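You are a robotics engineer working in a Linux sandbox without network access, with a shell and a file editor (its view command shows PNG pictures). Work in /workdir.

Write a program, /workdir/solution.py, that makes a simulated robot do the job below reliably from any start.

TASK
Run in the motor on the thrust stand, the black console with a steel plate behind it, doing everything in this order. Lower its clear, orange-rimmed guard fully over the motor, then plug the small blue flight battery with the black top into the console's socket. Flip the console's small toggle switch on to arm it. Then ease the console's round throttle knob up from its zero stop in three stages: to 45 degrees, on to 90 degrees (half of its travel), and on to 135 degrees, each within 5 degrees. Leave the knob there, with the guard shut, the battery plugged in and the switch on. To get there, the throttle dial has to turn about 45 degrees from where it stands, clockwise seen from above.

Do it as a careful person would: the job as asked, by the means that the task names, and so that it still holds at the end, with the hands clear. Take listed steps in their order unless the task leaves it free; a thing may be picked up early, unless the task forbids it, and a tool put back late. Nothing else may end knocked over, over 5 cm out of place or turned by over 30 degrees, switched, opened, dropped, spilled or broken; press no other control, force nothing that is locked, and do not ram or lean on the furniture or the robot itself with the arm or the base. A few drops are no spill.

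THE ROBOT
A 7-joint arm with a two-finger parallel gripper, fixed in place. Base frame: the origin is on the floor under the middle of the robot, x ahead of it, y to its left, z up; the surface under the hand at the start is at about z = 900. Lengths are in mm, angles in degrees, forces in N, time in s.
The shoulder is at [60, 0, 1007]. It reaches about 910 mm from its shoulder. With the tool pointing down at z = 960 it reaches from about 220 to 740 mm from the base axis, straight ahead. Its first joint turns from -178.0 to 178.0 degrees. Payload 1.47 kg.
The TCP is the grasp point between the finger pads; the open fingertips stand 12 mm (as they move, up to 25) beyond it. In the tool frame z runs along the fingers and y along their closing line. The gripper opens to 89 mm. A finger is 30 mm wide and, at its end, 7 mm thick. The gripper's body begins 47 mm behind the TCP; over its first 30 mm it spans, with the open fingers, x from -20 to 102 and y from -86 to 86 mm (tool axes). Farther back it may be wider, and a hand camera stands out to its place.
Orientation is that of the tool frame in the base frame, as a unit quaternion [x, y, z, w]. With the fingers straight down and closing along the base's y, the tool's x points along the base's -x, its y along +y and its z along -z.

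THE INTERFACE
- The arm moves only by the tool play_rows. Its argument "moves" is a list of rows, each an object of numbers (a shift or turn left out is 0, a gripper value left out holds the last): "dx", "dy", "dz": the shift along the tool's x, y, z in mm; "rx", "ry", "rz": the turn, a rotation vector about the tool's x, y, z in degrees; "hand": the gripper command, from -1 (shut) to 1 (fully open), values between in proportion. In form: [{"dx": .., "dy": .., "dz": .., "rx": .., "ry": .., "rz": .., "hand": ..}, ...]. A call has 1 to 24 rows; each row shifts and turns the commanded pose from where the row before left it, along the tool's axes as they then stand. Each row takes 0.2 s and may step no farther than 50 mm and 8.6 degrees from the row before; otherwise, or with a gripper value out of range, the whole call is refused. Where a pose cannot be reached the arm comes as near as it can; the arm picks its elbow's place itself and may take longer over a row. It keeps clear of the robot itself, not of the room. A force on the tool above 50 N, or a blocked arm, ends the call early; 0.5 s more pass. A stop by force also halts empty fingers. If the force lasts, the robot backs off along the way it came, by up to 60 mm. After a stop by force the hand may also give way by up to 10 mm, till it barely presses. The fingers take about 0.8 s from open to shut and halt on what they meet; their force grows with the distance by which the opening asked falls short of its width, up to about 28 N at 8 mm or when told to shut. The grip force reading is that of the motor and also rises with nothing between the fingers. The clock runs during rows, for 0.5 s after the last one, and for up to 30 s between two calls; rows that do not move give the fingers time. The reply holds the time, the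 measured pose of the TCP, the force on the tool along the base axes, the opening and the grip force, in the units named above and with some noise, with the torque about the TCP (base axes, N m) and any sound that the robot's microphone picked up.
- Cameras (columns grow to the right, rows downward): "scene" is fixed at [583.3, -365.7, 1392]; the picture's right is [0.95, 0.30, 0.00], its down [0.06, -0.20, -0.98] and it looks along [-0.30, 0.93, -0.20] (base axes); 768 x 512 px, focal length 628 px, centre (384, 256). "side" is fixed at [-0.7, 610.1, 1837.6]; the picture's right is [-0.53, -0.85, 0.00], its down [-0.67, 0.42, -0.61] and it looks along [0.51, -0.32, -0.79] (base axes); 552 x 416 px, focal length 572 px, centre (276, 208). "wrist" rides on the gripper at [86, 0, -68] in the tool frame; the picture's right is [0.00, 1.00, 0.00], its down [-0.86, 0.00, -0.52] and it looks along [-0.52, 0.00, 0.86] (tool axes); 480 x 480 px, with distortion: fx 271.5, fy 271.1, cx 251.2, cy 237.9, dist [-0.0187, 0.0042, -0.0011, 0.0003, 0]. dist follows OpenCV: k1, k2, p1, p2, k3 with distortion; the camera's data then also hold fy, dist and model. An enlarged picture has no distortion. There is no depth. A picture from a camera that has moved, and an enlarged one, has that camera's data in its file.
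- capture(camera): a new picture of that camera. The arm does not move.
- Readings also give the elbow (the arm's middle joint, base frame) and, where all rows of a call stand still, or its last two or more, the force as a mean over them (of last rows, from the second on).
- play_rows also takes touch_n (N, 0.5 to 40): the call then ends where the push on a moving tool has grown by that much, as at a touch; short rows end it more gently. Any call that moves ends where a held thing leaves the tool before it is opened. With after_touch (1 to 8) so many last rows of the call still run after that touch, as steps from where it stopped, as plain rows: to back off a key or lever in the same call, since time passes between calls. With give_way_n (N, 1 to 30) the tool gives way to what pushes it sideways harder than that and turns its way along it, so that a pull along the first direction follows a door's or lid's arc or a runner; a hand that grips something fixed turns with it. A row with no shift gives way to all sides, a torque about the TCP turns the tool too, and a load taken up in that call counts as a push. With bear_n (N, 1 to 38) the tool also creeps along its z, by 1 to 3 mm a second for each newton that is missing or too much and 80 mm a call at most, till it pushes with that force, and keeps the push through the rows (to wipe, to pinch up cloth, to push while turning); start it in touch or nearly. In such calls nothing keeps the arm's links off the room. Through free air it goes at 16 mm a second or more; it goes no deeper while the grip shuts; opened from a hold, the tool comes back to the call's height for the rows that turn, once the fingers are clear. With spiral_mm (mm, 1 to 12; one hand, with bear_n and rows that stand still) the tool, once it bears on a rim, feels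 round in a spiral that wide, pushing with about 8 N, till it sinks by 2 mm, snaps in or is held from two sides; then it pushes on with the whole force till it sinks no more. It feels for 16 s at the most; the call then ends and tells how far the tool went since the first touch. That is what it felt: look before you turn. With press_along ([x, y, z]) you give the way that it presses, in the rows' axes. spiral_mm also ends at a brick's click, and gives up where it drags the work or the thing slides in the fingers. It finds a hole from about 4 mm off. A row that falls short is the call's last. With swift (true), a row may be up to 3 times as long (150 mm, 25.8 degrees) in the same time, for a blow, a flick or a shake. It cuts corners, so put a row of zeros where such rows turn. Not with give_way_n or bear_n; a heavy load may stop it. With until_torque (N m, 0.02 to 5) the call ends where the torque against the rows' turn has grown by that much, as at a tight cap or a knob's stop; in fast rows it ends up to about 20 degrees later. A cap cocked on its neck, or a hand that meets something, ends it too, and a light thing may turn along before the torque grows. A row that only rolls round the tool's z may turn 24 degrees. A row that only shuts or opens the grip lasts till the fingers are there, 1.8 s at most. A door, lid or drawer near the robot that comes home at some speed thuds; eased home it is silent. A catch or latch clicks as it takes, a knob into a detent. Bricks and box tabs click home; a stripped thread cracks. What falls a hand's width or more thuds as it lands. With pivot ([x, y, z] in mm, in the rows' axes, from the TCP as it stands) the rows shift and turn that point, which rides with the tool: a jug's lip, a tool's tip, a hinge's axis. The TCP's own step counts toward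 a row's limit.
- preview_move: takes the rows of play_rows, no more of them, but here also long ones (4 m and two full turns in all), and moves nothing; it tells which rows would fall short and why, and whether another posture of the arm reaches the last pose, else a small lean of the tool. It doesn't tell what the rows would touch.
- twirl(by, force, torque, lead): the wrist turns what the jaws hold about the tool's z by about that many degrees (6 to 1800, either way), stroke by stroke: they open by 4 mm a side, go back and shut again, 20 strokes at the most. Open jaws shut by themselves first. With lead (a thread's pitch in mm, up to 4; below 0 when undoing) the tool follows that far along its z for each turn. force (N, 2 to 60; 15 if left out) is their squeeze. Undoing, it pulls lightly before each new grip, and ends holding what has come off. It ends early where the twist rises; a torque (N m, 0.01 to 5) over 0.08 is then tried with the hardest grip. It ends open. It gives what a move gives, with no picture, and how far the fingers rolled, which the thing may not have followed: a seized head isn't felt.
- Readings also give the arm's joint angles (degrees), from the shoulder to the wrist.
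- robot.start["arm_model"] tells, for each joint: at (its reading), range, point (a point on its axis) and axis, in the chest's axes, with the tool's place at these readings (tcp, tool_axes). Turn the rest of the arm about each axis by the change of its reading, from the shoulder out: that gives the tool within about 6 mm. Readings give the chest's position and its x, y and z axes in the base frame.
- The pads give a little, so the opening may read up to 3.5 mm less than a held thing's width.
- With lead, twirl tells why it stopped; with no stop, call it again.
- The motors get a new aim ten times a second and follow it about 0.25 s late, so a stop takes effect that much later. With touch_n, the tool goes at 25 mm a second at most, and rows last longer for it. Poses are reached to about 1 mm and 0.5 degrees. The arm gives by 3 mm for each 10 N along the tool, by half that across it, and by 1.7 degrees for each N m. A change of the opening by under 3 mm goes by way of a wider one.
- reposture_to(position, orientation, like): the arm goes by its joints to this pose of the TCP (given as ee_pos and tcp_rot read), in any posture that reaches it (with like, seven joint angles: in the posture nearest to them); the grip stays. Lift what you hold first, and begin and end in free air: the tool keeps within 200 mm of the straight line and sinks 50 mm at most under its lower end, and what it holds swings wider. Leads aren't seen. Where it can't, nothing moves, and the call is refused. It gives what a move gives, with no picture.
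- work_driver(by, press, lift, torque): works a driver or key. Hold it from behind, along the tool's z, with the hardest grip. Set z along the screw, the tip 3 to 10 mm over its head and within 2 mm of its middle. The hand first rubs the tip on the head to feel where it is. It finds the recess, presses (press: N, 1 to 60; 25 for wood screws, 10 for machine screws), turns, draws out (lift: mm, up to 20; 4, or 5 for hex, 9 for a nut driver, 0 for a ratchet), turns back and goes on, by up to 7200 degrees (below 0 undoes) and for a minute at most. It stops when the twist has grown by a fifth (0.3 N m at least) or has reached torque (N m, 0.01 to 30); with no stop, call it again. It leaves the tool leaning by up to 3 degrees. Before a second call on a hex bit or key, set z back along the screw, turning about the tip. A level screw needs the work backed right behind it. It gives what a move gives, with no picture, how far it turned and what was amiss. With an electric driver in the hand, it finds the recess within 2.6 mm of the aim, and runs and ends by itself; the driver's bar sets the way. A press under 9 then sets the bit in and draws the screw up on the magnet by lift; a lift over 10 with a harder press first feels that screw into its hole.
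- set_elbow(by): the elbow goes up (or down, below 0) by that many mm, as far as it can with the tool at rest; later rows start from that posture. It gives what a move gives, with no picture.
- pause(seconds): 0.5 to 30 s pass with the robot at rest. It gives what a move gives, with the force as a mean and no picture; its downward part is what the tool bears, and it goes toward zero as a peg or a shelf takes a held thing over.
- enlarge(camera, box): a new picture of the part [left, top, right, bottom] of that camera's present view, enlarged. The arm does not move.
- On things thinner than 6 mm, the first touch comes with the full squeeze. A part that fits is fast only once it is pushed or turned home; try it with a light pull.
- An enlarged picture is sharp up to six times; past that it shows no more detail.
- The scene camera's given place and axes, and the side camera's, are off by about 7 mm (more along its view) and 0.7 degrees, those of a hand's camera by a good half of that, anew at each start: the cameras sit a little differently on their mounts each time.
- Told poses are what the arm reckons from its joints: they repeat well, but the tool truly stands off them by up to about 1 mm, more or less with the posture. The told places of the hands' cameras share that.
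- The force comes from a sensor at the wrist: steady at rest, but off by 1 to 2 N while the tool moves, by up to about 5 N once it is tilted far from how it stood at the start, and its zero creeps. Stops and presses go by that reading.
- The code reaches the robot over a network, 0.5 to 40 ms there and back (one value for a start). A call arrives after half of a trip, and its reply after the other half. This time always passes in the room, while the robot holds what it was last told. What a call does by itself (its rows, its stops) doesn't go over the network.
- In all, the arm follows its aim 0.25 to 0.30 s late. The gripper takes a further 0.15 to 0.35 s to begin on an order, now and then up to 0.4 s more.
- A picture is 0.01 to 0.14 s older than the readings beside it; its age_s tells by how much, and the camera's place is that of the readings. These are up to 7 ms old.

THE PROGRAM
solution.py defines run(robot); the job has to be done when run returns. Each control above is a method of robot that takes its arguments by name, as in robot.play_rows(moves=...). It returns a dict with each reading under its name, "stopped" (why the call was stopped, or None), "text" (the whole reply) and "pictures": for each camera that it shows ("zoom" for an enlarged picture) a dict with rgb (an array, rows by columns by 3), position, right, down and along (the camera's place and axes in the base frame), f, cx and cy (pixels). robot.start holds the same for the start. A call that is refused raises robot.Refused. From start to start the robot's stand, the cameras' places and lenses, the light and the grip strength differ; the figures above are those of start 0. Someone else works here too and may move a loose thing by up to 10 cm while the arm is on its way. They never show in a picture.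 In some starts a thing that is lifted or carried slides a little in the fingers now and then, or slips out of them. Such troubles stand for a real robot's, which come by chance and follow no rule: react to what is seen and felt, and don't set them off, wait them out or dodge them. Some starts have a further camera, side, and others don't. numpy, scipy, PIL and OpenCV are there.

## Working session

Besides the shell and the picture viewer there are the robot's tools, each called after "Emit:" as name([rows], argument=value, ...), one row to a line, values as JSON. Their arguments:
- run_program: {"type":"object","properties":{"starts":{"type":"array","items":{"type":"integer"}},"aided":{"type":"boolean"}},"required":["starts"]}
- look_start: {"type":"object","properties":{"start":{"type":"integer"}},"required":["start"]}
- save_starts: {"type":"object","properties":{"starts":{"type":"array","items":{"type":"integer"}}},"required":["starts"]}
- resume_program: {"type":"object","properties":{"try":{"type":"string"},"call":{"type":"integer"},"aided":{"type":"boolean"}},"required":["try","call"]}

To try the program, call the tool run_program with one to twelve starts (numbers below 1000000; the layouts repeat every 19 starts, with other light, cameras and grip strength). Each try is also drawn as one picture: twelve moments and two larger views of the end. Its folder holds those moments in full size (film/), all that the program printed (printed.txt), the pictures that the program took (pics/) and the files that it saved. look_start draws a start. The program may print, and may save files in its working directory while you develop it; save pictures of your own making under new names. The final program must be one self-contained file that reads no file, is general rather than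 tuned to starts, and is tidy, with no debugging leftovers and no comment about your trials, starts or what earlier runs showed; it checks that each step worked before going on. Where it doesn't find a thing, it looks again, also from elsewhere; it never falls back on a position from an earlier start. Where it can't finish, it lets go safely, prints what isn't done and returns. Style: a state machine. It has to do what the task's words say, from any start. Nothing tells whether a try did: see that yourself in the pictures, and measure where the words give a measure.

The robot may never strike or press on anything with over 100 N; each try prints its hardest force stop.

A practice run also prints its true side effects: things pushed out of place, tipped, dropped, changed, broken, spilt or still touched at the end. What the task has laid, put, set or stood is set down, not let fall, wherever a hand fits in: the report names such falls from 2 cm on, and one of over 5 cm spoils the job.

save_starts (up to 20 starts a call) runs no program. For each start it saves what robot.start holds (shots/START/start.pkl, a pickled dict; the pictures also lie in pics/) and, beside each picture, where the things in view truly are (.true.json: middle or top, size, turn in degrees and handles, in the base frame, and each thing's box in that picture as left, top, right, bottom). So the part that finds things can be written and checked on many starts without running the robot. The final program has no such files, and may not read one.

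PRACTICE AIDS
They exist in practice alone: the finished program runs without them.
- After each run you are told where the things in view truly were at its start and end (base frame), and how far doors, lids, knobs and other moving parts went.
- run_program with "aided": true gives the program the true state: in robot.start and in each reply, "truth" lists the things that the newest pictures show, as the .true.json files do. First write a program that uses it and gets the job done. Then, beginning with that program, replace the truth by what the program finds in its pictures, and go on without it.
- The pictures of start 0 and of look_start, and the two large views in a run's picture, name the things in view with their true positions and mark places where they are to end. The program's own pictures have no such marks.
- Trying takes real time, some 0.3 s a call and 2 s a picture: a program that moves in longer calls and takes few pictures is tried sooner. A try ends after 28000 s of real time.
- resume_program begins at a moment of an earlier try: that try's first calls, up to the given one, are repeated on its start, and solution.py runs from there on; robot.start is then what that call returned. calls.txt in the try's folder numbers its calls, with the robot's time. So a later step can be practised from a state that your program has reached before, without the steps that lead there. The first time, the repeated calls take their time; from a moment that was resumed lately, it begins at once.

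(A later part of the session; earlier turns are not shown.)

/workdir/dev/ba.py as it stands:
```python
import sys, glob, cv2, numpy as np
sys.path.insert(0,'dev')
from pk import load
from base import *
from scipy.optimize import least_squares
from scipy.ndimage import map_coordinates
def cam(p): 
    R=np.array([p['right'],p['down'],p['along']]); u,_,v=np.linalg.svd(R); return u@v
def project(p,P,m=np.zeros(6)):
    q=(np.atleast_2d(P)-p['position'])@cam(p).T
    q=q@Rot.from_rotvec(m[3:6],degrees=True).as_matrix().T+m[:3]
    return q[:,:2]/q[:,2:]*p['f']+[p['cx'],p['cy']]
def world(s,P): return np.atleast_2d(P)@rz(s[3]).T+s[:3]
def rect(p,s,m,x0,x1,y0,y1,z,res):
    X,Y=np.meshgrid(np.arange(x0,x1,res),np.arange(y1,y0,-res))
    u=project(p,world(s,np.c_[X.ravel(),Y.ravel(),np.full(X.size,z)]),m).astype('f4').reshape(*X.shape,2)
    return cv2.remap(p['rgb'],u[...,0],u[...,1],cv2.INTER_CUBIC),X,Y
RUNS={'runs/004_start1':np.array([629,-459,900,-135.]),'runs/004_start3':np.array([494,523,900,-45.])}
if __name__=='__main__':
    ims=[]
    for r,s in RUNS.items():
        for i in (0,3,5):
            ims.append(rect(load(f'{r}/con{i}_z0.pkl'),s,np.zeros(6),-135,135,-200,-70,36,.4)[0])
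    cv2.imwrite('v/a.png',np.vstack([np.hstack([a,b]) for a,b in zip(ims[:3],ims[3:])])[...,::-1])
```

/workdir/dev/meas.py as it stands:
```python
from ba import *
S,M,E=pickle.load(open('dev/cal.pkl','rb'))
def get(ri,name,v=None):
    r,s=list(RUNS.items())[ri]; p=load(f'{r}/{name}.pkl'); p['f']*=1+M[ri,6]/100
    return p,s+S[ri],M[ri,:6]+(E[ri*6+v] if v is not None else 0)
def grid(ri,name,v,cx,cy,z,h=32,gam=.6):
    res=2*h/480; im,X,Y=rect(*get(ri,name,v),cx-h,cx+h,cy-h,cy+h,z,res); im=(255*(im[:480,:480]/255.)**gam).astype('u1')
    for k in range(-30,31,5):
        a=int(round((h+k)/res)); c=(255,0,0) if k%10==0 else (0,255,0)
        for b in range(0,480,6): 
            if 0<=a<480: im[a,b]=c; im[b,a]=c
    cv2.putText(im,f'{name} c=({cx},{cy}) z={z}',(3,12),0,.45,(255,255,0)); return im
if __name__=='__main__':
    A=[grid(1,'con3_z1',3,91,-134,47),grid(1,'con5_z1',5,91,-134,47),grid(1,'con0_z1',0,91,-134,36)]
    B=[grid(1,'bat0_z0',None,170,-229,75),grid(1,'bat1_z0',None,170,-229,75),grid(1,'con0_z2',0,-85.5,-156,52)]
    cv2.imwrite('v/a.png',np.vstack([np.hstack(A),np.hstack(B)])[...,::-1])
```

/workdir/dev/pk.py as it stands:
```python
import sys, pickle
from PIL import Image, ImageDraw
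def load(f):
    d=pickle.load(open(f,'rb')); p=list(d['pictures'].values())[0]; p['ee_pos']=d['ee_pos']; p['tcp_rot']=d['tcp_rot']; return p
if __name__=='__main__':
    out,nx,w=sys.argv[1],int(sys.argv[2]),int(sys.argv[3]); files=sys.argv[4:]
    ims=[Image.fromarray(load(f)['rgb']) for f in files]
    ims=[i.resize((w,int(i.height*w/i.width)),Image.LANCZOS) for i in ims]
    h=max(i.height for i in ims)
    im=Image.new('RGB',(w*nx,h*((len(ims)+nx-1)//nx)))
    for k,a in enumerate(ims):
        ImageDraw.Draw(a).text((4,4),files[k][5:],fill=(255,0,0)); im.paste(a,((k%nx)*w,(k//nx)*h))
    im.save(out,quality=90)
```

```bash
cd /workdir; sed -E "s/,? ?\"joints allow[^]]*\]//; s/\('propeller', /(g /; s/'arming sw', /s /; s/'throttle ', /d /; s/'flight ba', /b /g; s/  +/ /g" runs/005_start3/printed.txt | head -82 | cut -c1-220
```

```text
repose 1.7 [-0.41 -0.06 0.1 ] [43.0, -4.5, 2.2, 58.5, 0.3, 126.0, -89.5] None
con0 [(g 60.0), (s -0.0), (d 0.0), (b [455.0, 243.0, 939.0])]
con1 [(g 60.0), (s -0.0), (d 0.0), (b [455.0, 243.0, 939.0]), (b [659.0, 130.0, 939.0])]
con2 [(g 60.0), (s -0.0), (d 0.0), (b [455.0, 243.0, 939.0]), (b [659.0, 130.0, 939.0])]
t0 14.3 [ -0.21 -250.1 330.5 ] F [-0.14 0.57 -0.6 ] T [ 0.01 0. -0.03] w 88.8 0.1 None {}
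t1 15.8 [ -0.49 -250.1 330.1 ] F [ 0.07 -0.21 -0.2 ] T [0.04 0.01 0. ] w 88.8 0.0 None {'mean force': [-0.03, 0.02, -0.18]}
t2 16.6 [ -0.49 -250.1 330.1 ] F [ 0. -0.28 -0.2 ] T [0.05 0.01 0. ] w 88.8 0.0 None {'mean force': [-0.06, -0.05, -0.16]}
t3 17.3 [ 1.34 -250.39 330.3 ] F [ 0.28 0. -0.1 ] T [0.01 0.02 0.04] w 88.8 0.1 None {}
t4 18.1 [ -0.14 -250.17 330.3 ] F [ 0.21 -0.49 -0.3 ] T [0.06 0.04 0.03] w 88.8 0.1 None {}
t5 18.8 [ -0.92 -249.11 330.2 ] F [ 0.21 -0.35 -0.2 ] T [0.06 0.04 0.02] w 88.8 0.0 None {}
guard0 [(g 60.0), (s -0.0), (d 0.0), (b [455.0, 243.0, 939.0])]
guard1 [(g 60.0), (s -0.0), (d 0.0), (b [455.0, 243.0, 939.0])]
at 26.4 [ -0.14 8.49 347.2 ] F [-0.21 -0.07 -0.5 ] T [ 0.07 0. -0.02] w 45.1 0.1 None {}
g2s [(g 60.0), (s -0.0), (d 0.0), (b [455.0, 243.0, 939.0])]
guard2 [(g 60.0), (s -0.0), (d 0.0), (b [455.0, 243.0, 939.0])]
shut 27.8 [ -0.21 8.27 347.1 ] F [ 0.28 -0.85 -0.2 ] T [ 0.04 0.24 -0.11] w 8.1 21.2 None {'mean force': [-0.19, -0.27, -0.21]}
g3s [(g 59.8), (s -0.0), (d 0.0), (b [455.0, 243.0, 939.0])]
arc50 29.4 [ -0.14 -27.86 316.9 ] F [-2.69 1.84 0.1 ] T [ 0.07 0.21 -0.02] w 7.6 20.5 None {}
arc40 30.9 [ -0.21 -58.48 281.8 ] F [-3.68 2.26 -0.3 ] T [0.1 0.44 0.02] w 8.1 21.1 None {}
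arc30 32.5 [ -0.35 -82.94 241. ] F [-4.74 1.48 0. ] T [ 0.11 0.33 -0.01] w 8.1 21.1 None {}
arc20 34.0 [ -0.21 -99.21 195.6 ] F [-4.45 -0.07 0.5 ] T [0.11 0.26 0.03] w 7.6 21.0 None {}
arc10 35.6 [ -0.42 -107.06 149. ] F [-4.6 0.35 0.2 ] T [ 0.06 -0.01 0.07] w 7.6 21.4 None {}
arc0 37.1 [ -0.07 -106.84 102.1 ] F [-4.74 1.2 2.1 ] T [ 0.08 -0.21 0.1 ] w 8.1 21.0 None {, 'heard': 'thud'}
g4s [(g -0.0), (s -0.0), (d 0.0), (b [455.0, 243.0, 939.0])]
guard4 [(g -0.0), (s -0.0), (d 0.0), (b [455.0, 243.0, 939.0])]
STOP stopped in row 3: the force on the tool changed by as much as was asked; the commanded pose now lies on the row's line, as far along as the tool got
press 38.5 [ -0.07 -106.84 102. ] F [-1.27 -0. -0.5 ] T [ 0.08 -0.08 -0.02] w 7.6 21.2 stopped in row 3: the force on the tool changed by as much as was asked; the commanded pose now lies on the row's line, as far along 
open 39.6 [ 0. -106.77 102.1 ] F [-0.42 -0.42 -0.4 ] T [ 0.09 -0.02 -0.06] w 22.4 0.0 None {'mean force': [-0.54, 0.31, -0.32]}
out 41.1 [ 0.21 -162.42 140.6 ] F [-0.64 -0.07 0.3 ] T [-0.02 -0.05 -0.07] w 22.4 0.0 None {}
g5s [(g -0.0), (s -0.0), (d 0.0), (b [455.0, 243.0, 939.0]), (b [659.0, 130.0, 939.0])]
guard5 [(g -0.0), (s -0.0), (d 0.0), (b [455.0, 243.0, 939.0]), (b [659.0, 130.0, 939.0])]
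bat0 [(g -0.0), (s -0.0), (d 0.0), (b [455.0, 243.0, 939.0]), (b [659.0, 130.0, 939.0]), (b [709.0, 73.0, 939.0]), (b [766.0, 31.0, 939.0])]
bat 46.3 [ 170.91 -229.6 68.9 ] F [ 0. 0. -0.4] T [0.01 0. 0. ] w 70.5 0.0 None {}
shut 48.0 [ 170.2 -229.88 70. ] F [-0.71 -0.28 -0.2 ] T [0.06 0. 0. ] w 34.8 20.7 None {'mean force': [-0.41, 0.2, -0.14]}
bat1 [(g -0.0), (s -0.0), (d 0.0), (b [454.0, 242.0, 940.0]), (b [659.0, 130.0, 939.0]), (b [709.0, 73.0, 939.0]), (b [802.0, -19.0, 939.0])]
lift 49.4 [ 170.2 -229.31 135.1 ] F [-0.21 -0.92 -0.3 ] T [ 0.13 -0.02 0. ] w 0.0 16.7 None {}
bat2 [(g -0.0), (s -0.0), (d 0.0), (b [452.0, 246.0, 939.0]), (b [659.0, 130.0, 939.0]), (b [709.0, 73.0, 939.0])]
b2s [(g -0.0), (s -0.0), (d 0.0), (b [452.0, 246.0, 939.0]), (b [659.0, 130.0, 939.0]), (b [709.0, 73.0, 939.0]), (b [766.0, 31.0, 939.0])]
STOP stopped in row 1: the held thing left the tool; the commanded pose is now the measured one
over 51.7 [ 93.41 -134.28 125.4 ] F [-0.07 -0.64 -0.6 ] T [ 0.11 -0.01 0. ] w 0.0 16.5 None {}
bat3 [(g -0.0), (s -0.0), (d 0.0), (b [452.0, 246.0, 939.0]), (b [659.0, 130.0, 939.0]), (b [709.0, 73.0, 939.0])]
b3s [(g -0.0), (s -0.0), (d 0.0), (b [452.0, 246.0, 939.0]), (b [659.0, 130.0, 939.0]), (b [709.0, 73.0, 939.0])]
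in 54.1 [ 90.65 -134.07 100.9 ] F [-0.49 -0.35 0.3 ] T [ 0.06 -0.07 0. ] w 0.0 16.7 None {}
bat4 [(g -0.0), (s -0.0), (d 0.0), (b [452.0, 246.0, 939.0]), (b [659.0, 130.0, 939.0]), (b [709.0, 73.0, 939.0])]
bear 56.3 [ 90.09 -134.07 60.4 ] F [ 0.99 -3.54 13.7 ] T [-0.02 -0.21 -0.03] w 0.0 16.8 None {'mean force': [-0.65, -0.74, 2.84]}
time_s: 56.3
ee_pos: [463.4, 364.9, 960.4]
tcp_rot: [0.38, 0.925, 0.005, 0.001]
ft_force: [-1.8, -3.2, 13.7]
mean force: [-0.65, -0.74, 2.84]
torque: [-0.16, -0.13, -0.03]
width: 0.0
gripper_force: 16.8
joint angles: [161.9, -66.3, -80.1, 95.4, -65.5, 96.3, -54.4]
elbow: [328.0, -32.8, 1132.9]
joints allow a turn about the tool's z of: [250.0, -120.0]
chest position: [-0.2, -0.2, 1006.9]
chest axes: [[1.0, 0.0, 0.0002], [0.0, 1.0, 0.0002], [-0.0002, -0.0002, 1.0]]
bat5 [(g -0.0), (s -0.0), (d 0.0), (b [452.0, 246.0, 939.0]), (b [659.0, 130.0, 939.0]), (b [709.0, 73.0, 939.0])]
b5s [(g -0.0), (s -0.0), (d 0.0), (b [452.0, 246.0, 939.0]), (b [659.0, 130.0, 939.0]), (b [709.0, 73.0, 939.0])]
pull 58.5 [ 90.09 -133.78 60.5 ] F [-0.35 -0.07 0.4 ] T [ 0.04 -0.01 0.01] w 0.0 16.6 None {}
bat6 [(g 24.5), (s -0.0), (d 0.0), (b [452.0, 246.0, 939.0]), (b [659.0, 130.0, 939.0])]
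sw0 69.0 [ 41.79 -184.2 74.8 ] F [-0.21 0.21 0.1 ] T [-0.03 -0.01 -0.01] w 0.0 17.2 None {}
sw0 [(g 24.5), (s -0.0), (d 0.0), (b [452.0, 246.0, 939.0]), (b [659.0, 130.0, 939.0])]
sw0s [(g 24.5), (s -0.0), (d 0.0), (b [452.0, 246.0, 939.0]), (b [659.0, 130.0, 939.0])]
sw-173 70.4 [ 41.01 -173.24 74.9 ] F [-0.42 -0.71 0. ] T [ 0.04 -0.03 0. ] w 0.0 17.5 None {}
sw-170 71.4 [ 40.94 -169.49 75.2 ] F [-0.35 -1.2 0.8 ] T [ 0.03 -0.03 0. ] w 0.0 17.2 None {}
sw-167 72.1 [ 42.14 -167.73 75.1 ] F [-0.14 -0.85 0. ] T [ 0.09 -0.02 -0.01] w 0.0 16.6 None {}
sw-164 73.0 [ 40.23 -163.41 75.1 ] F [-0.71 0.14 0.2 ] T [-0.04 -0.11 -0.03] w 0.0 17.0 None {, 'heard': 'click'}
sw-161 73.8 [ 41.37 -161.29 75.1 ] F [-0.07 -0.64 0.3 ] T [ 0.01 -0.02 -0.01] w 0.0 17.2 None {}
sw-158 74.7 [ 41.15 -160.37 75.2 ] F [ 1.27 -9.62 1.9 ] T [-0.12 -0.05 -0.05] w 0.0 16.7 None {}
STOP stopped in row 2: the force on the tool changed by as much as was asked; the commanded pose now lies on the row's line, as far along as the tool got
sw-155 76.2 [ 41.44 -160.51 75.4 ] F [ 1.56 -6.65 1.4 ] T [-0.14 -0.06 -0.01] w 0.0 17.5 stopped in row 2: the force on the tool changed by as much as was asked; the commanded pose now lies on the row's line, as far alon
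STOP stopped in row 3: the force on the tool changed by as much as was asked; the commanded pose now lies on the row's line, as far along as the tool got
sw-152 77.5 [ 41.22 -160.87 75.4 ] F [ 0.57 -5.37 1.3 ] T [-0.08 -0.05 -0.02] w 0.0 16.9 stopped in row 3: the force on the tool changed by as much as was asked; the commanded pose now lies on the row's line, as far alon
sw1 [(g 24.5), (s 40.0), (d 0.0), (b [452.0, 246.0, 939.0]), (b [659.0, 130.0, 939.0])]
sw1s [(g 24.5), (s 40.0), (d 0.0), (b [452.0, 246.0, 939.0]), (b [659.0, 130.0, 939.0])]
sw2 [(g 24.5), (s 40.0), (d 0.0), (b [452.0, 246.0, 939.0]), (b [659.0, 130.0, 939.0])]
kn 85.5 [ -85.42 -156.41 63.5 ] F [-0.28 -0.57 0. ] T [ 0.09 -0.05 0. ] w 40.0 0.1 None {}
kn0s [(g 24.5), (s 40.0), (d 0.0), (b [452.0, 246.0, 939.0])]
shut 86.9 [ -85.06 -156.91 64.5 ] F [ 0.85 -2.97 1.5 ] T [-0.16 -0.16 0. ] w 22.4 20.7 None {'mean force': [-0.59, -1.09, 0.46]}
kn0a [(g 24.5), (s 40.0), (d 0.0), (b [452.0, 246.0, 939.0])]
```

```bash
cd /workdir; r=runs/005_start3; python3 dev/pk.py v/a.jpg 4 400 $r/guard{0,1}_z0.pkl $r/guard2.pkl $r/guard4.pkl $r/g{3,4,5}s_z0.pkl $r/guard5.pkl $r/bat{0,1,2,3}.pkl
```

```text
(no output)
```

View /workdir/v/a.jpg

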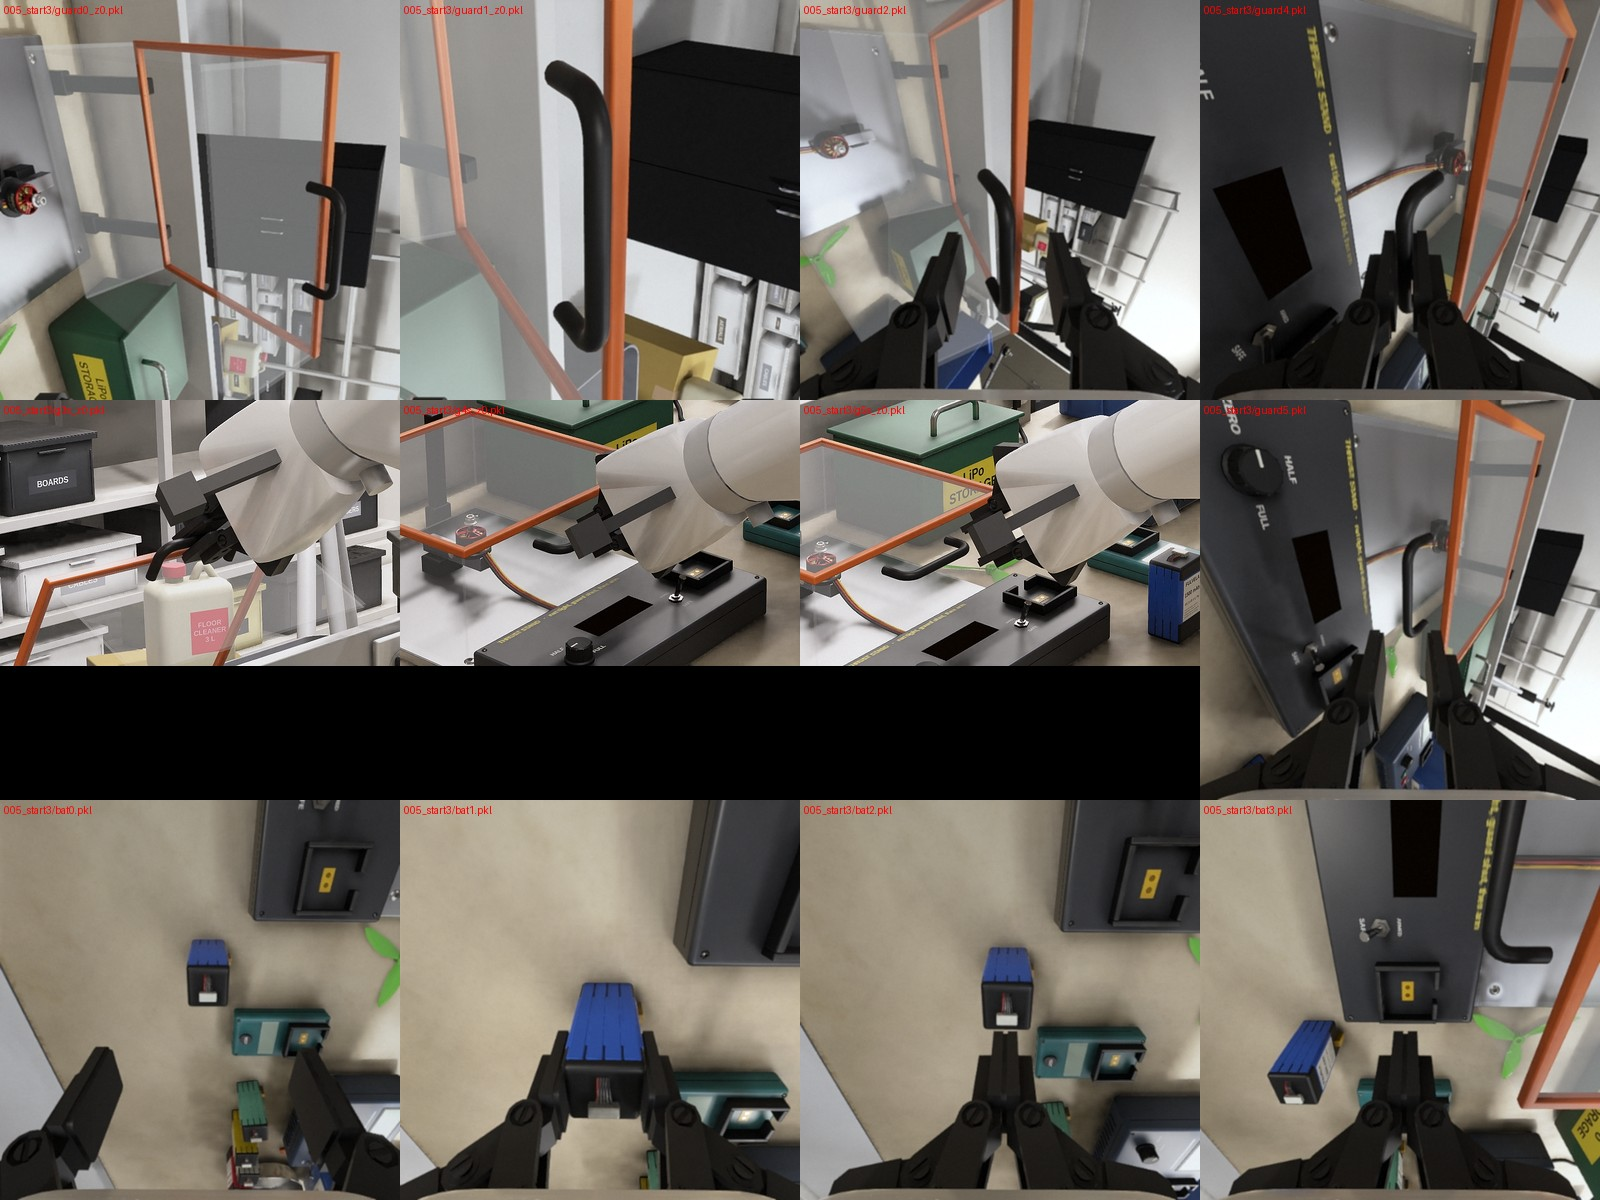

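```bash
cd /workdir; cat > dev/meas2.py <<'EOF'
from meas import *
def plane(p,s,m,o,a,b,ha,hb,res,step,label,gam=.6):
    A,B=np.meshgrid(np.arange(-ha,ha,res),np.arange(hb,-hb,-res))
    P=np.array(o)+A.reshape(-1,1)*a+B.reshape(-1,1)*b
    u=project(p,world(s,P),m).astype('f4').reshape(*A.shape,2)
    im=cv2.remap(p['rgb'],u[...,0],u[...,1],cv2.INTER_CUBIC); im=(255*(im/255.)**gam).astype('u1')
    for k in range(-40,41):
        c=(255,0,0) if k%2==0 else (0,255,0)
        i=int(round((ha+k*step)/res)); j=int(round((hb-k*step)/res))
        if 0<=i<im.shape[1]: im[::6,i]=c
        if 0<=j<im.shape[0]: im[j,::6]=c
    cv2.putText(im,label,(3,12),0,.45,(255,255,0)); return im
e=np.eye(3)
A=[plane(*get(1,'bat1_z0'),(170,-229.3+17.3,40),e[0],e[2],25,45,1/6,5,'+y face z0=40')[:540,:300],
   plane(*get(1,'bat1_z0'),(170,-229.3+24,40),e[0],e[2],25,45,1/6,5,'key y=24')[:540,:300],
   plane(*get(1,'bat2_z0'),(170-19.3,-229.3,40),e[1],e[2],25,45,1/6,5,'-x face')[:540,:300],
   plane(*get(1,'bat0_z0'),(170+19.3,-229.3,40),e[1],e[2],25,45,1/6,5,'+x face')[:540,:300]]
p,s,m=get(1,'bat0_z0'); p=load('runs/005_start3/guard0_z0.pkl'); t=np.radians(60)
e1=np.array([0,-np.cos(t),np.sin(t)])
A.append(plane(p,s,m,np.array([0,174,118])+e1*125,e[0],e1,135,135,.5,10,'rim e1=125',1)[:540,:540])
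cv2.imwrite('v/a.png',np.hstack(A)[...,::-1])
EOF
python3 dev/meas2.py
```

```text
(no output)
```

View /workdir/v/a.png

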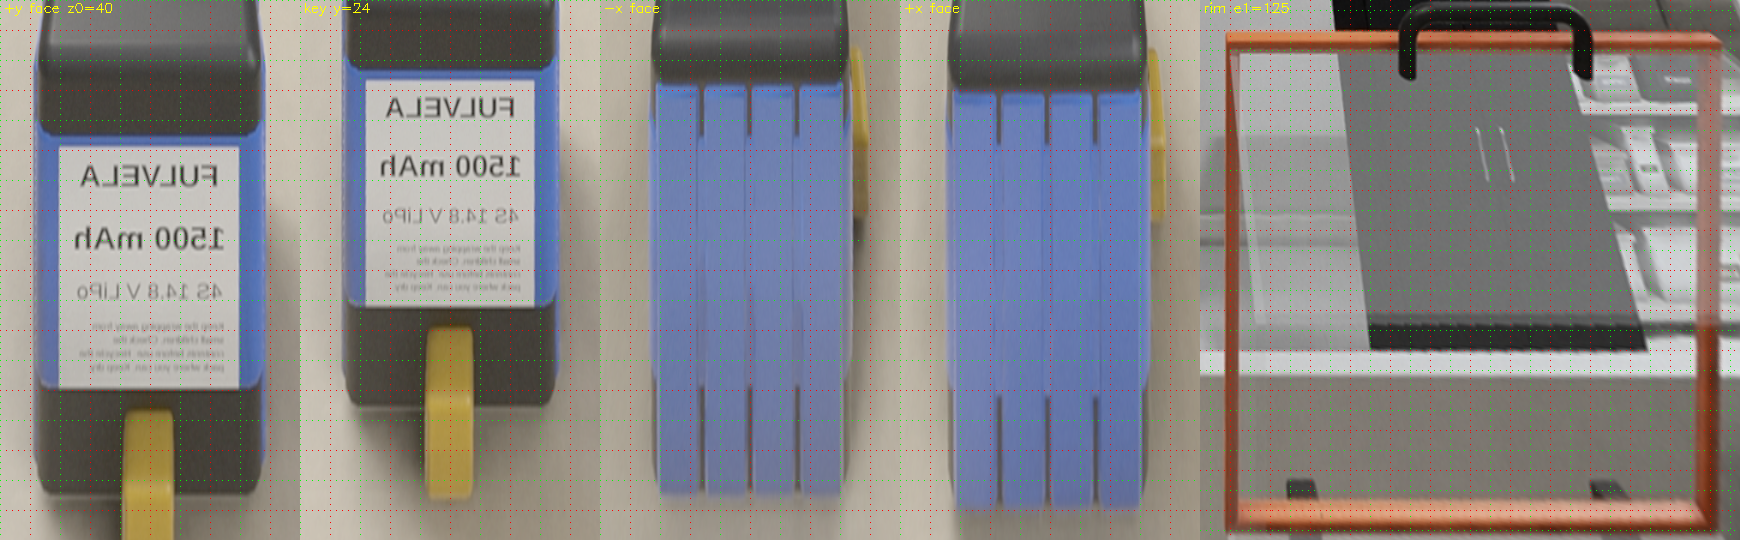

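```bash
cd /workdir; mkdir -p src; cat > src/a_head.py <<'EOF'
"""Run in the motor on the thrust stand.

A state machine finds the console, calibrates the hand camera on its markings, lowers the guard,
plugs in the battery, arms the switch and turns the throttle knob up in three stages.

Lengths are in mm, angles in degrees. The stand's frame has its origin on the bench under the
middle of the stand, x to the operator's right, y away from the operator and z up. The battery's
frame has its origin in the middle of its foot, z toward its top and y toward its yellow key.
"""
import itertools

import cv2
import numpy as np
from scipy.ndimage import gaussian_filter1d, map_coordinates
from scipy.optimize import least_squares
from scipy.spatial.transform import Rotation

X, Y, Z = np.eye(3)

# The robot.
BENCH_Z = 900.0
SHOULDER = np.array([60.0, 0.0, 1007.0])
FULL_OPENING = 88.8
CAMERA_IN_TOOL = np.array([86.0, 0.0, -68.0])
CLEAR_SIGHT = np.array([-0.36, 0.0, 0.933])

# The thrust stand, in its own frame. Markings are (middle x, middle y, half width, half depth).
PANEL_Z = 36.0
PANEL = (-2.0, -134.0, 123.0, 55.0)
DISPLAY = (-12.35, -129.15, 34.55, 13.65)
CONTACTS = (91.1, -134.1, 8.3, 4.4)
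TITLE = (-79.5, -86.6, 24.0, 3.0)
WARNING = (-1.0, -86.6, 44.0, 3.0)
WORDS = ((-108.2, -156.05, 7.0, 2.0), (-85.55, -133.2, 7.0, 2.0), (-62.7, -156.1, 7.0, 2.0),
         (41.2, -164.5, 6.5, 1.7), (41.2, -139.55, 6.5, 1.3))
SOCKET = np.array([91.1, -134.1, PANEL_Z])
SOCKET_DEPTH = 12.0
SWITCH_PIVOT = np.array([41.2, -152.0, 39.0])
SWITCH_LEAN = 20.0
KNOB_TOP = np.array([-85.5, -156.05, 52.0])
KNOB_WIDTH = 22.5
HINGE = np.array([0.0, 174.0, 118.0])
HANDLE_FROM_HINGE = np.array([0.0, -271.0, -23.5])
RIM_HALF_WIDTH, RIM_LENGTH = 118.5, 240.0

# The battery, in its own frame. Boxes are (lower corner, upper corner).
BODY = (np.array([-19.0, -17.0, 0.0]), np.array([19.0, 17.0, 74.5]))
TOP_PLUG = (np.array([3.0, -7.0, 74.5]), np.array([11.0, 7.0, 79.0]))
KEY = (np.array([-4.0, 17.0, 2.0]), np.array([4.0, 24.0, 18.0]))
BODY_MIDDLE = (BODY[0] + BODY[1]) / 2

THROTTLE_STAGES = (45.0, 90.0, 135.0)


# ---------------------------------------------------------------- geometry

def turn(axis, degrees):
    """Rotation matrix about an axis."""
    return Rotation.from_rotvec(np.asarray(axis, float) * degrees, degrees=True).as_matrix()


def turn_between(first, second):
    """Rotation vector, in the first one's axes, that takes one orientation to another."""
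    return Rotation.from_matrix(first.T @ second).as_rotvec(degrees=True)


def unit(vector):
    return vector / np.linalg.norm(vector, axis=-1, keepdims=True)


def wrap(degrees):
    return (degrees + 180.0) % 360.0 - 180.0


def bearing(vector):
    return float(np.degrees(np.arctan2(vector[1], vector[0])))


def corners(box):
    return np.array(list(itertools.product(*zip(*box))))


def ramp(values, low, high):
    return np.clip((values - low) / (high - low), 0.0, 1.0)


class Pose:
    """A frame: its origin and its axes (columns) in a parent frame."""

    def __init__(self, origin, axes):
        self.origin = np.array(origin, float)
        self.axes = np.array(axes, float)

    def __call__(self, points):
        return np.asarray(points, float) @ self.axes.T + self.origin

    def __mul__(self, child):
        return Pose(self(child.origin), self.axes @ child.axes)

    def inverse(self):
        return Pose(-self.origin @ self.axes, self.axes.T)

    def shifted(self, shift):
        """Moved along the parent's axes."""
        return Pose(self.origin + shift, self.axes)

    def nudged(self, change):
        """Moved and turned in its own axes by (shift, rotation vector)."""
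        return self * Pose(change[:3], turn(change[3:6], 1.0))

    def tilt(self):
        return float(np.degrees(np.arccos(np.clip(self.axes[2, 2], -1.0, 1.0))))


def hand_axes(spin, pitch=0.0):
    """Tool axes in the stand's frame: fingers down and camera toward the operator, then spun
    about the vertical and pitched so that the fingers point away from the operator."""
    return turn(X, pitch) @ turn(Z, spin) @ np.array([-Y, -X, -Z]).T


def looking_at(target, axes, distance):
    """The tool pose that has the target in the clear part of the hand camera's picture."""
    return Pose(target - axes @ (CLEAR_SIGHT * distance + CAMERA_IN_TOOL), axes)


def guard_frame(angle):
    """The guard's frame, at its hinge, in the stand's frame."""
    return Pose(HINGE, turn(X, -angle))


EOF
cat > src/b_view.py <<'EOF'
# ---------------------------------------------------------------- pictures

class View:
    """A picture with its camera. The mount error is (shift, rotation vector, focal percent)."""

    def __init__(self, picture, mount=np.zeros(7)):
        self.rgb = np.asarray(picture["rgb"], np.float32)[..., :3]
        axes = np.array([picture["right"], picture["down"], picture["along"]], float).T
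        self.told = Pose(picture["position"], Rotation.from_matrix(axes).as_matrix())
        self.focal = np.array([picture["f"], picture.get("fy", picture["f"])], float)
        self.centre = np.array([picture["cx"], picture["cy"]], float)
        self.distortion = np.array(picture.get("dist", np.zeros(5)), float)
        self.size = np.array(self.rgb.shape[1::-1])
        self.remount(mount)

    def remount(self, mount):
        self.camera = self.told.nudged(mount)
        self.scale = self.focal * (1.0 + mount[6] / 100.0)

    def project(self, points):
        """Pixels of points in the base frame; far outside the picture for points out of view."""
        local = (np.asarray(points, float) - self.camera.origin) @ self.camera.axes
        flat = np.clip(local[..., :2] / np.maximum(local[..., 2:], 1e-3), -3.0, 3.0)
        if self.distortion.any():
            k1, k2, p1, p2 = self.distortion[:4]
            r2 = (flat ** 2).sum(-1, keepdims=True)
            flat = (flat * (1.0 + k1 * r2 + k2 * r2 ** 2 + 2.0 * (flat @ [p2, p1])[..., None])
                    + r2 * [p2, p1])
        return flat * self.scale + self.centre

    def on_level(self, pixel, height):
        """The point at that height which a pixel shows."""
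        matrix = np.array([[self.scale[0], 0, self.centre[0]], [0, self.scale[1], self.centre[1]],
                           [0, 0, 1.0]])
        flat = cv2.undistortPoints(np.array([[pixel]], float), matrix, self.distortion)[0, 0]
        ray = self.camera.axes @ [flat[0], flat[1], 1.0]
        return self.camera.origin + ray * (height - self.camera.origin[2]) / min(ray[2], -1e-3)

    def pixels_per_mm(self, point):
        return self.scale[0] / max((point - self.camera.origin) @ self.camera.axes[:, 2], 1.0)

    def shows(self, pixels):
        return ((pixels >= 0) & (pixels <= self.size - 1)).all(-1)

    def plan(self, frame, window, height, step):
        """A level window (middle x, middle y, half width, half depth) of a frame as seen from
        straight above: the picture and the x and y of its pixels."""
        xs, ys = np.meshgrid(window[0] + np.arange(-window[2], window[2] + step / 2, step),
                             window[1] + np.arange(-window[3], window[3] + step / 2, step))
        pixels = self.project(frame(np.dstack([xs, ys, np.full_like(xs, height)])))
        return cv2.remap(self.rgb, pixels.astype(np.float32), None, cv2.INTER_LINEAR), xs, ys


def sample(channel, pixels):
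    return map_coordinates(channel, [pixels[..., 1], pixels[..., 0]], order=1, mode="nearest")


def brightness(rgb):
    return rgb.mean(-1)


def yellowness(rgb):
    return (rgb[..., 0] + rgb[..., 1]) / 2 - rgb[..., 2]


def blueness(rgb):
    return rgb[..., 2] - rgb[..., :2].max(-1)


def orangeness(rgb):
    return (rgb[..., 0] - 1.3 * rgb[..., 1] + 0.3 * rgb[..., 2]) / (rgb.sum(-1) + 40.0)


def find_edges(channel, pixels, normals, reach, least_step):
    """Look along each normal for the place where the channel falls most steeply.
    Returns those places and which of them are real edges."""
    offsets = np.arange(-reach - 3.0, reach + 3.01, 0.5)
    profiles = sample(channel, pixels[:, None] + offsets[:, None] * normals[:, None])
    falls = -gaussian_filter1d(profiles, 2.0, axis=1, order=1)
    nearness = 1.0 - 0.5 * (offsets / offsets[-1]) ** 2
    best = (falls * nearness)[:, 6:-6].argmax(1) + 6
    rows = np.arange(len(pixels))
    before, peak, after = (falls[rows, best + k] for k in (-1, 0, 1))
    fraction = np.clip((after - before) / np.maximum(2 * (2 * peak - before - after), 1e-6), -1, 1)
    found = (profiles[rows, best - 6] - profiles[rows, best + 6] > least_step) & (abs(fraction) < 1)
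    return pixels + (offsets[best] + 0.5 * fraction)[:, None] * normals, found


EOF
cat > src/c_stand.py <<'EOF'
# ---------------------------------------------------------------- seeing the stand

def within(xs, ys, window, margin=0.0):
    return (abs(xs - window[0]) <= window[2] + margin) & (abs(ys - window[1]) <= window[3] + margin)


def panel_pattern(step):
    """How the console's top looks from above: its shade and its yellow tint."""
    xs, ys = np.meshgrid(PANEL[0] + np.arange(-PANEL[2], PANEL[2] + step / 2, step),
                         PANEL[1] + np.arange(-PANEL[3], PANEL[3] + step / 2, step))
    yellow = (within(xs, ys, CONTACTS) + 0.6 * within(xs, ys, TITLE)
              + 0.5 * within(xs, ys, WARNING))
    shade = (yellow - 1.2 * within(xs, ys, DISPLAY) - 0.3 * within(xs, ys, (*SOCKET[:2], 25, 23))
             - 0.3 * within(xs, ys, (*KNOB_TOP[:2], 10, 10))
             + 0.4 * sum(within(xs, ys, word) for word in WORDS))
    return [cv2.GaussianBlur(layer.astype(np.float32), (0, 0), 1.0) for layer in (shade, yellow)]


def match_panel(view, middle, yaws, reach, step):
    """The best match of the console's top around a point: its score and the stand's frame."""
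    pattern = panel_pattern(step)
    best = (-1.0, None)
    for yaw in yaws:
        frame = Pose([middle[0], middle[1], middle[2] - PANEL_Z], turn(Z, yaw))
        rgb, xs, ys = view.plan(frame, (0, 0, reach + PANEL[2], reach + PANEL[3]), PANEL_Z, step)
        rgb = cv2.GaussianBlur(rgb, (0, 0), 0.8)
        level = brightness(rgb) + 20.0
        fits = [cv2.matchTemplate(layer, wanted, cv2.TM_CCOEFF_NORMED)
                for layer, wanted in zip((np.log(level), yellowness(rgb) / level), pattern)]
        unseen = cv2.matchTemplate((level == 20.0).astype(np.float32),
                                   np.ones_like(pattern[0]), cv2.TM_CCORR)
        scores = (2 * fits[0] + fits[1]) / 3 * (unseen < 0.3 * pattern[0].size)
        at = np.unravel_index(scores.argmax(), scores.shape)
        if scores[at] > best[0]:
            origin = frame([xs[at] + PANEL[2] - PANEL[0], ys[at] + PANEL[3] - PANEL[1], 0.0])
            best = (float(scores[at]), Pose(origin, frame.axes))
    return best


def align_panel(view, stand, reach=25.0):
    """The match of the console's top near where it is expected."""
    yaws = bearing(stand.axes[:, 0]) + np.arange(-6.0, 6.1, 1.0)
    return match_panel(view, stand([*PANEL[:2], PANEL_Z]), yaws, reach, 1.5)


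def search_console(view):
    """The match of the console's top anywhere on the bench within the arm's reach."""
    middle = np.array([SHOULDER[0], SHOULDER[1], BENCH_Z + PANEL_Z])
    return align_panel(view, match_panel(view, middle, np.arange(0.0, 360.0, 7.5), 800.0, 4.0)[1])


def marking_middle(view, stand, marking, tint):
    """The middle of a bright marking on the panel, in the stand's frame, or None."""
    window = (marking[0], marking[1], marking[2] + 5.0, marking[3] + 5.0)
    rgb, xs, ys = view.plan(stand, window, PANEL_Z, 0.25)
    values = cv2.GaussianBlur(tint(rgb), (0, 0), 1.5)
    middle = np.array(marking[:2])
    for _ in range(3):
        inside = within(xs, ys, (*middle, *marking[2:]), 2.0)
        low, high = np.percentile(values[inside], [25, 97])
        if high - low < 15.0:
            return None
        weights = ramp((values - low) / (high - low), 0.25, 0.75) * inside
        middle = np.array([(weights * xs).sum(), (weights * ys).sum()]) / weights.sum()
    return np.array([*middle, PANEL_Z])


def display_corners(view, stand):
    """The display's corners, from its four edges, as pairs (as designed, as seen)."""
    step, half = 0.25, np.array(DISPLAY[2:])
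    rgb, xs, ys = view.plan(stand, (*DISPLAY[:2], *(half + 6.0)), PANEL_Z, step)
    darkness = -cv2.GaussianBlur(brightness(rgb), (0, 0), 2.0)
    first = np.array([xs[0, 0], ys[0, 0]])
    lines = {}
    for axis, side in itertools.product((0, 1), (-1, 1)):
        normals = np.tile(np.eye(2)[axis] * side, (24, 1))
        points = DISPLAY[:2] + half * (normals + np.outer(np.linspace(-0.8, 0.8, 24),
                                                          np.eye(2)[1 - axis]))
        pixels, found = find_edges(darkness, (points - first) / step, normals, 12.0, 5.0)
        if found.sum() < 16:
            return []
        points = (pixels[found] * step + first).astype(np.float32)
        dx, dy, x, y = cv2.fitLine(points, cv2.DIST_HUBER, 0.2, 0.01, 0.001).ravel()
        lines[axis, side] = np.cross([x, y, 1.0], [x + dx, y + dy, 1.0])
    pairs = []
    for sides in itertools.product((-1, 1), repeat=2):
        crossing = np.cross(lines[0, sides[0]], lines[1, sides[1]])
        pairs.append(([*(DISPLAY[:2] + half * sides), PANEL_Z],
                      [*(crossing[:2] / crossing[2]), PANEL_Z]))
    return pairs


def sight_markings(view, stand):
    """The panel's markings that a view shows: their points in the stand's frame, their pixels."""
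    pairs = display_corners(view, stand)
    for marking in (CONTACTS, TITLE, *WORDS):
        tint = brightness if marking in WORDS else yellowness
        pairs.append(([*marking[:2], PANEL_Z], marking_middle(view, stand, marking, tint)))
    pairs = np.array([pair for pair in pairs if pair[1] is not None], float).reshape(-1, 2, 3)
    return pairs[:, 0], view.project(stand(pairs[:, 1]))


def calibrate(views, stand):
    """Fit the stand's frame and the hand camera's mount error to several views of the console.
    Returns both, or None if the views don't agree."""
    def unpack(values):
        for view, jitter in zip(views, values[11:].reshape(-1, 6)):
            view.remount(values[4:11] + [*jitter, 0.0])
        return stand.nudged([*values[:3], 0.0, 0.0, values[3]])

    def misses(values):
        frame = unpack(values)
        return [view.project(frame(points)) - pixels
                for view, (points, pixels) in zip(views, sightings)]

    def cost(values, tolerance):
        errors = np.concatenate(misses(values)).ravel() / tolerance
        return np.concatenate([np.sign(errors) * np.sqrt(4.0 * np.log1p(errors ** 2 / 4.0)),
                               values / spread])

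    spread = np.array([100, 100, 10, 10, 5, 5, 5, 1, 1, 1, 0.4]
                      + [0.4, 0.4, 0.4, 0.06, 0.06, 0.06] * len(views))
    values = np.zeros(len(spread))
    sightings = [sight_markings(view, align_panel(view, stand)[1]) for view in views]
    for tolerance in (10.0, 2.0, 0.3):
        values = least_squares(cost, values, args=(tolerance,), x_scale=spread).x
        frame = unpack(values)
        if tolerance == 2.0:
            sightings = [sight_markings(view, frame) for view in views]
    agreeing = [(np.linalg.norm(miss, axis=1) < 1.0).sum() for miss in misses(values)]
    if sum(count >= 6 for count in agreeing) < 4:
        return None
    return unpack(values), values[4:11]


def guard_angle(view, stand):
    """How far the guard stands open, from its orange rim, or None."""
    along = np.linspace(0.0, 1.0, 40)[:, None]
    front = (2 * along - 1) * RIM_HALF_WIDTH * X - RIM_LENGTH * Y
    sides = [side * RIM_HALF_WIDTH * X - (0.5 + along[::2] / 2) * RIM_LENGTH * Y for side in (-1, 1)]
    rim = np.vstack([front, *sides])
    orange = ramp(orangeness(cv2.GaussianBlur(view.rgb, (0, 0), 1.0)), 0.04, 0.1)
    angles = np.arange(-6.0, 106.0, 0.1)
    pixels = view.project(np.array([(stand * guard_frame(angle))(rim) for angle in angles]))
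    scores = (sample(orange, pixels) * view.shows(pixels))[:, :len(front)].mean(1)
    if scores.max() < 0.3:
        return None
    weights = ramp(scores / scores.max(), 0.4, 0.7) * (abs(angles - angles[scores.argmax()]) < 4.0)
    return float(weights @ angles / weights.sum())


def knob_angle(view, stand):
    """How far the knob's white pointer is turned clockwise from its zero stop, or None."""
    step = 0.1
    rgb, xs, ys = view.plan(stand, (*KNOB_TOP[:2], 12.0, 12.0), KNOB_TOP[2], step)
    level = cv2.GaussianBlur(brightness(rgb), (0, 0), 1.5)
    top = np.hypot(xs - KNOB_TOP[0], ys - KNOB_TOP[1]) < 10.5
    low, high = np.percentile(level[top], [50, 99])
    count, labels, stats, _ = cv2.connectedComponentsWithStats(
        (top & (level > (low + high) / 2)).astype(np.uint8))
    for label in sorted(range(1, count), key=lambda k: -stats[k, cv2.CC_STAT_AREA]):
        if not 6.0 < stats[label, cv2.CC_STAT_AREA] * step ** 2 < 25.0:
            continue
        points = np.column_stack([xs[labels == label], ys[labels == label]]) - KNOB_TOP[:2]
        spreads, axes = np.linalg.eigh(np.cov(points.T))
        radial = axes[:, 1] @ unit(points.mean(0))
        if spreads[1] > 5.0 * spreads[0] and abs(radial) > 0.95:
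            return wrap(90.0 - bearing(axes[:, 1] * np.sign(radial))) + 90.0
    return None


EOF
cat > dev/t_con.py <<'EOF'
import sys,time,pickle,json,glob
exec(''.join(open(f'src/{n}.py').read() for n in ('a_head','b_view','c_stand')))
np.set_printoptions(precision=2,suppress=True)
for s in range(39):
    d=pickle.load(open(f'shots/{s}/start.pkl','rb'))
    st=[t for f in glob.glob(f'shots/{s}/pics/*.true.json') for t in json.load(open(f))['things'] if t['name']=='thrust stand'][0]
    out=[]
    for c in ('wrist','scene','side'):
        t=time.time(); sc,p=search_console(View(d['pictures'][c]))
        out.append(f"{c} {sc:.2f} {np.linalg.norm(p.origin[:2]-st['centre'][:2]):4.0f} {wrap(bearing(p.axes[:,0])-st['yaw']):4.0f}")
    print(s,' | '.join(out),f'{time.time()-t:.1f}',flush=True)
EOF
python3 dev/t_con.py
```

```text
0 wrist 0.79    9    1 | scene 0.63   29    1 | side 0.85    4   -1 1.0
1 wrist 0.80   11   -1 | scene 0.74   20   -1 | side 0.82    8    0 1.0
2 wrist 0.82    7    1 | scene 0.70   24    0 | side 0.79    8    0 1.0
3 wrist 0.84    7   -0 | scene 0.72   20   -0 | side 0.79    9   -0 1.1
4 wrist 0.78    9    0 | scene 0.81    7   -1 | side 0.81    4    0 1.0
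5 wrist 0.80   11    0 | scene 0.66   62   -1 | side 0.85    3    0 1.1
6 wrist 0.36  948    3 | scene 0.71   18   -0 | side 0.83    5   -0 1.1
7 wrist 0.76    9    0 | scene 0.77    5    0 | side 0.81   11    0 1.3
8 wrist 0.81    9    0 | scene 0.72    9    0 | side 0.81    7    0 1.3
9 wrist 0.81    6   -0 | scene 0.71   18   -1 | side 0.78    2   -0 1.3
10 wrist 0.76    4    0 | scene 0.75    7    0 | side 0.80   17    0 1.0
11 wrist 0.79    9    0 | scene 0.78   19   -1 | side 0.79    5    0 1.3
12 wrist 0.80    7    0 | scene 0.73   15   -1 | side 0.85    8    0 1.0
13 wrist 0.77    5    0 | scene 0.76    6   -1 | side 0.84    3    0 1.0
14 wrist 0.77    3    0 | scene 0.76   12    1 | side 0.77   15    0 1.0
15 wrist 0.82    7    0 | scene 0.76    3    0 | side 0.77    8    0 1.0
16 wrist 0.82   12    0 | scene 0.74   15    1 | side 0.81    8    0 1.0
17 wrist 0.82    6    0 | scene 0.70   20   -1 | side 0.81   10    0 1.0
18 wrist 0.80    2    0 | scene 0.76   32    1 | side 0.86    5    0 1.0
19 wrist 0.78    7   -1 | scene 0.72   13   -0 | side 0.78    0   -0 1.1
20 wrist 0.82   10    0 | scene 0.71   23    0 | side 0.82    5    0 1.4
21 wrist 0.81    3    0 | scene 0.67    7    1 | side 0.84    5    0 1.2
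22 wrist 0.81   11    1 | scene 0.67    4   -0 | side 0.73    8   -1 0.9
23 wrist 0.79   13    0 | scene 0.75   10    1 | side 0.85    5    0 1.0
24 wrist 0.79    8   -1 | scene 0.76   14    0 | side 0.84   12    0 1.0
25 wrist 0.38  937    3 | scene 0.67   16   -0 | side 0.84   13   -0 1.0
26 wrist 0.83    3    0 | scene 0.75   22    0 | side 0.83   15    0 1.0
27 wrist 0.80    6    1 | scene 0.74   20    0 | side 0.78    7    0 1.0
28 wrist 0.77    8   -0 | scene 0.73   15    1 | side 0.77   16   -0 1.0
29 wrist 0.77    3    0 | scene 0.71   12    0 | side 0.82   12    0 1.0
30 wrist 0.78   14    1 | scene 0.73   10    1 | side 0.80    9    0 1.0
31 wrist 0.77    3    0 | scene 0.76    5    1 | side 0.85   12    0 1.0
32 wrist 0.74    5    0 | scene 0.67    7    1 | side 0.81    9    0 1.0
33 wrist 0.80    1    0 | scene 0.74   16   -1 | side 0.81    5    0 1.0
34 wrist 0.74   11    0 | scene 0.71   15    0 | side 0.82   12    0 1.0
35 wrist 0.79    4    1 | scene 0.72   13   -1 | side 0.84    8    0 1.0
36 wrist 0.81    7    0 | scene 0.73   30   -1 | side 0.82    8    0 1.0
37 wrist 0.80    7    0 | scene 0.66   22    0 | side 0.81   10    0 1.0
38 wrist 0.36  556 -158 | scene 0.73    8   -0 | side 0.83   11   -0 1.0
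```

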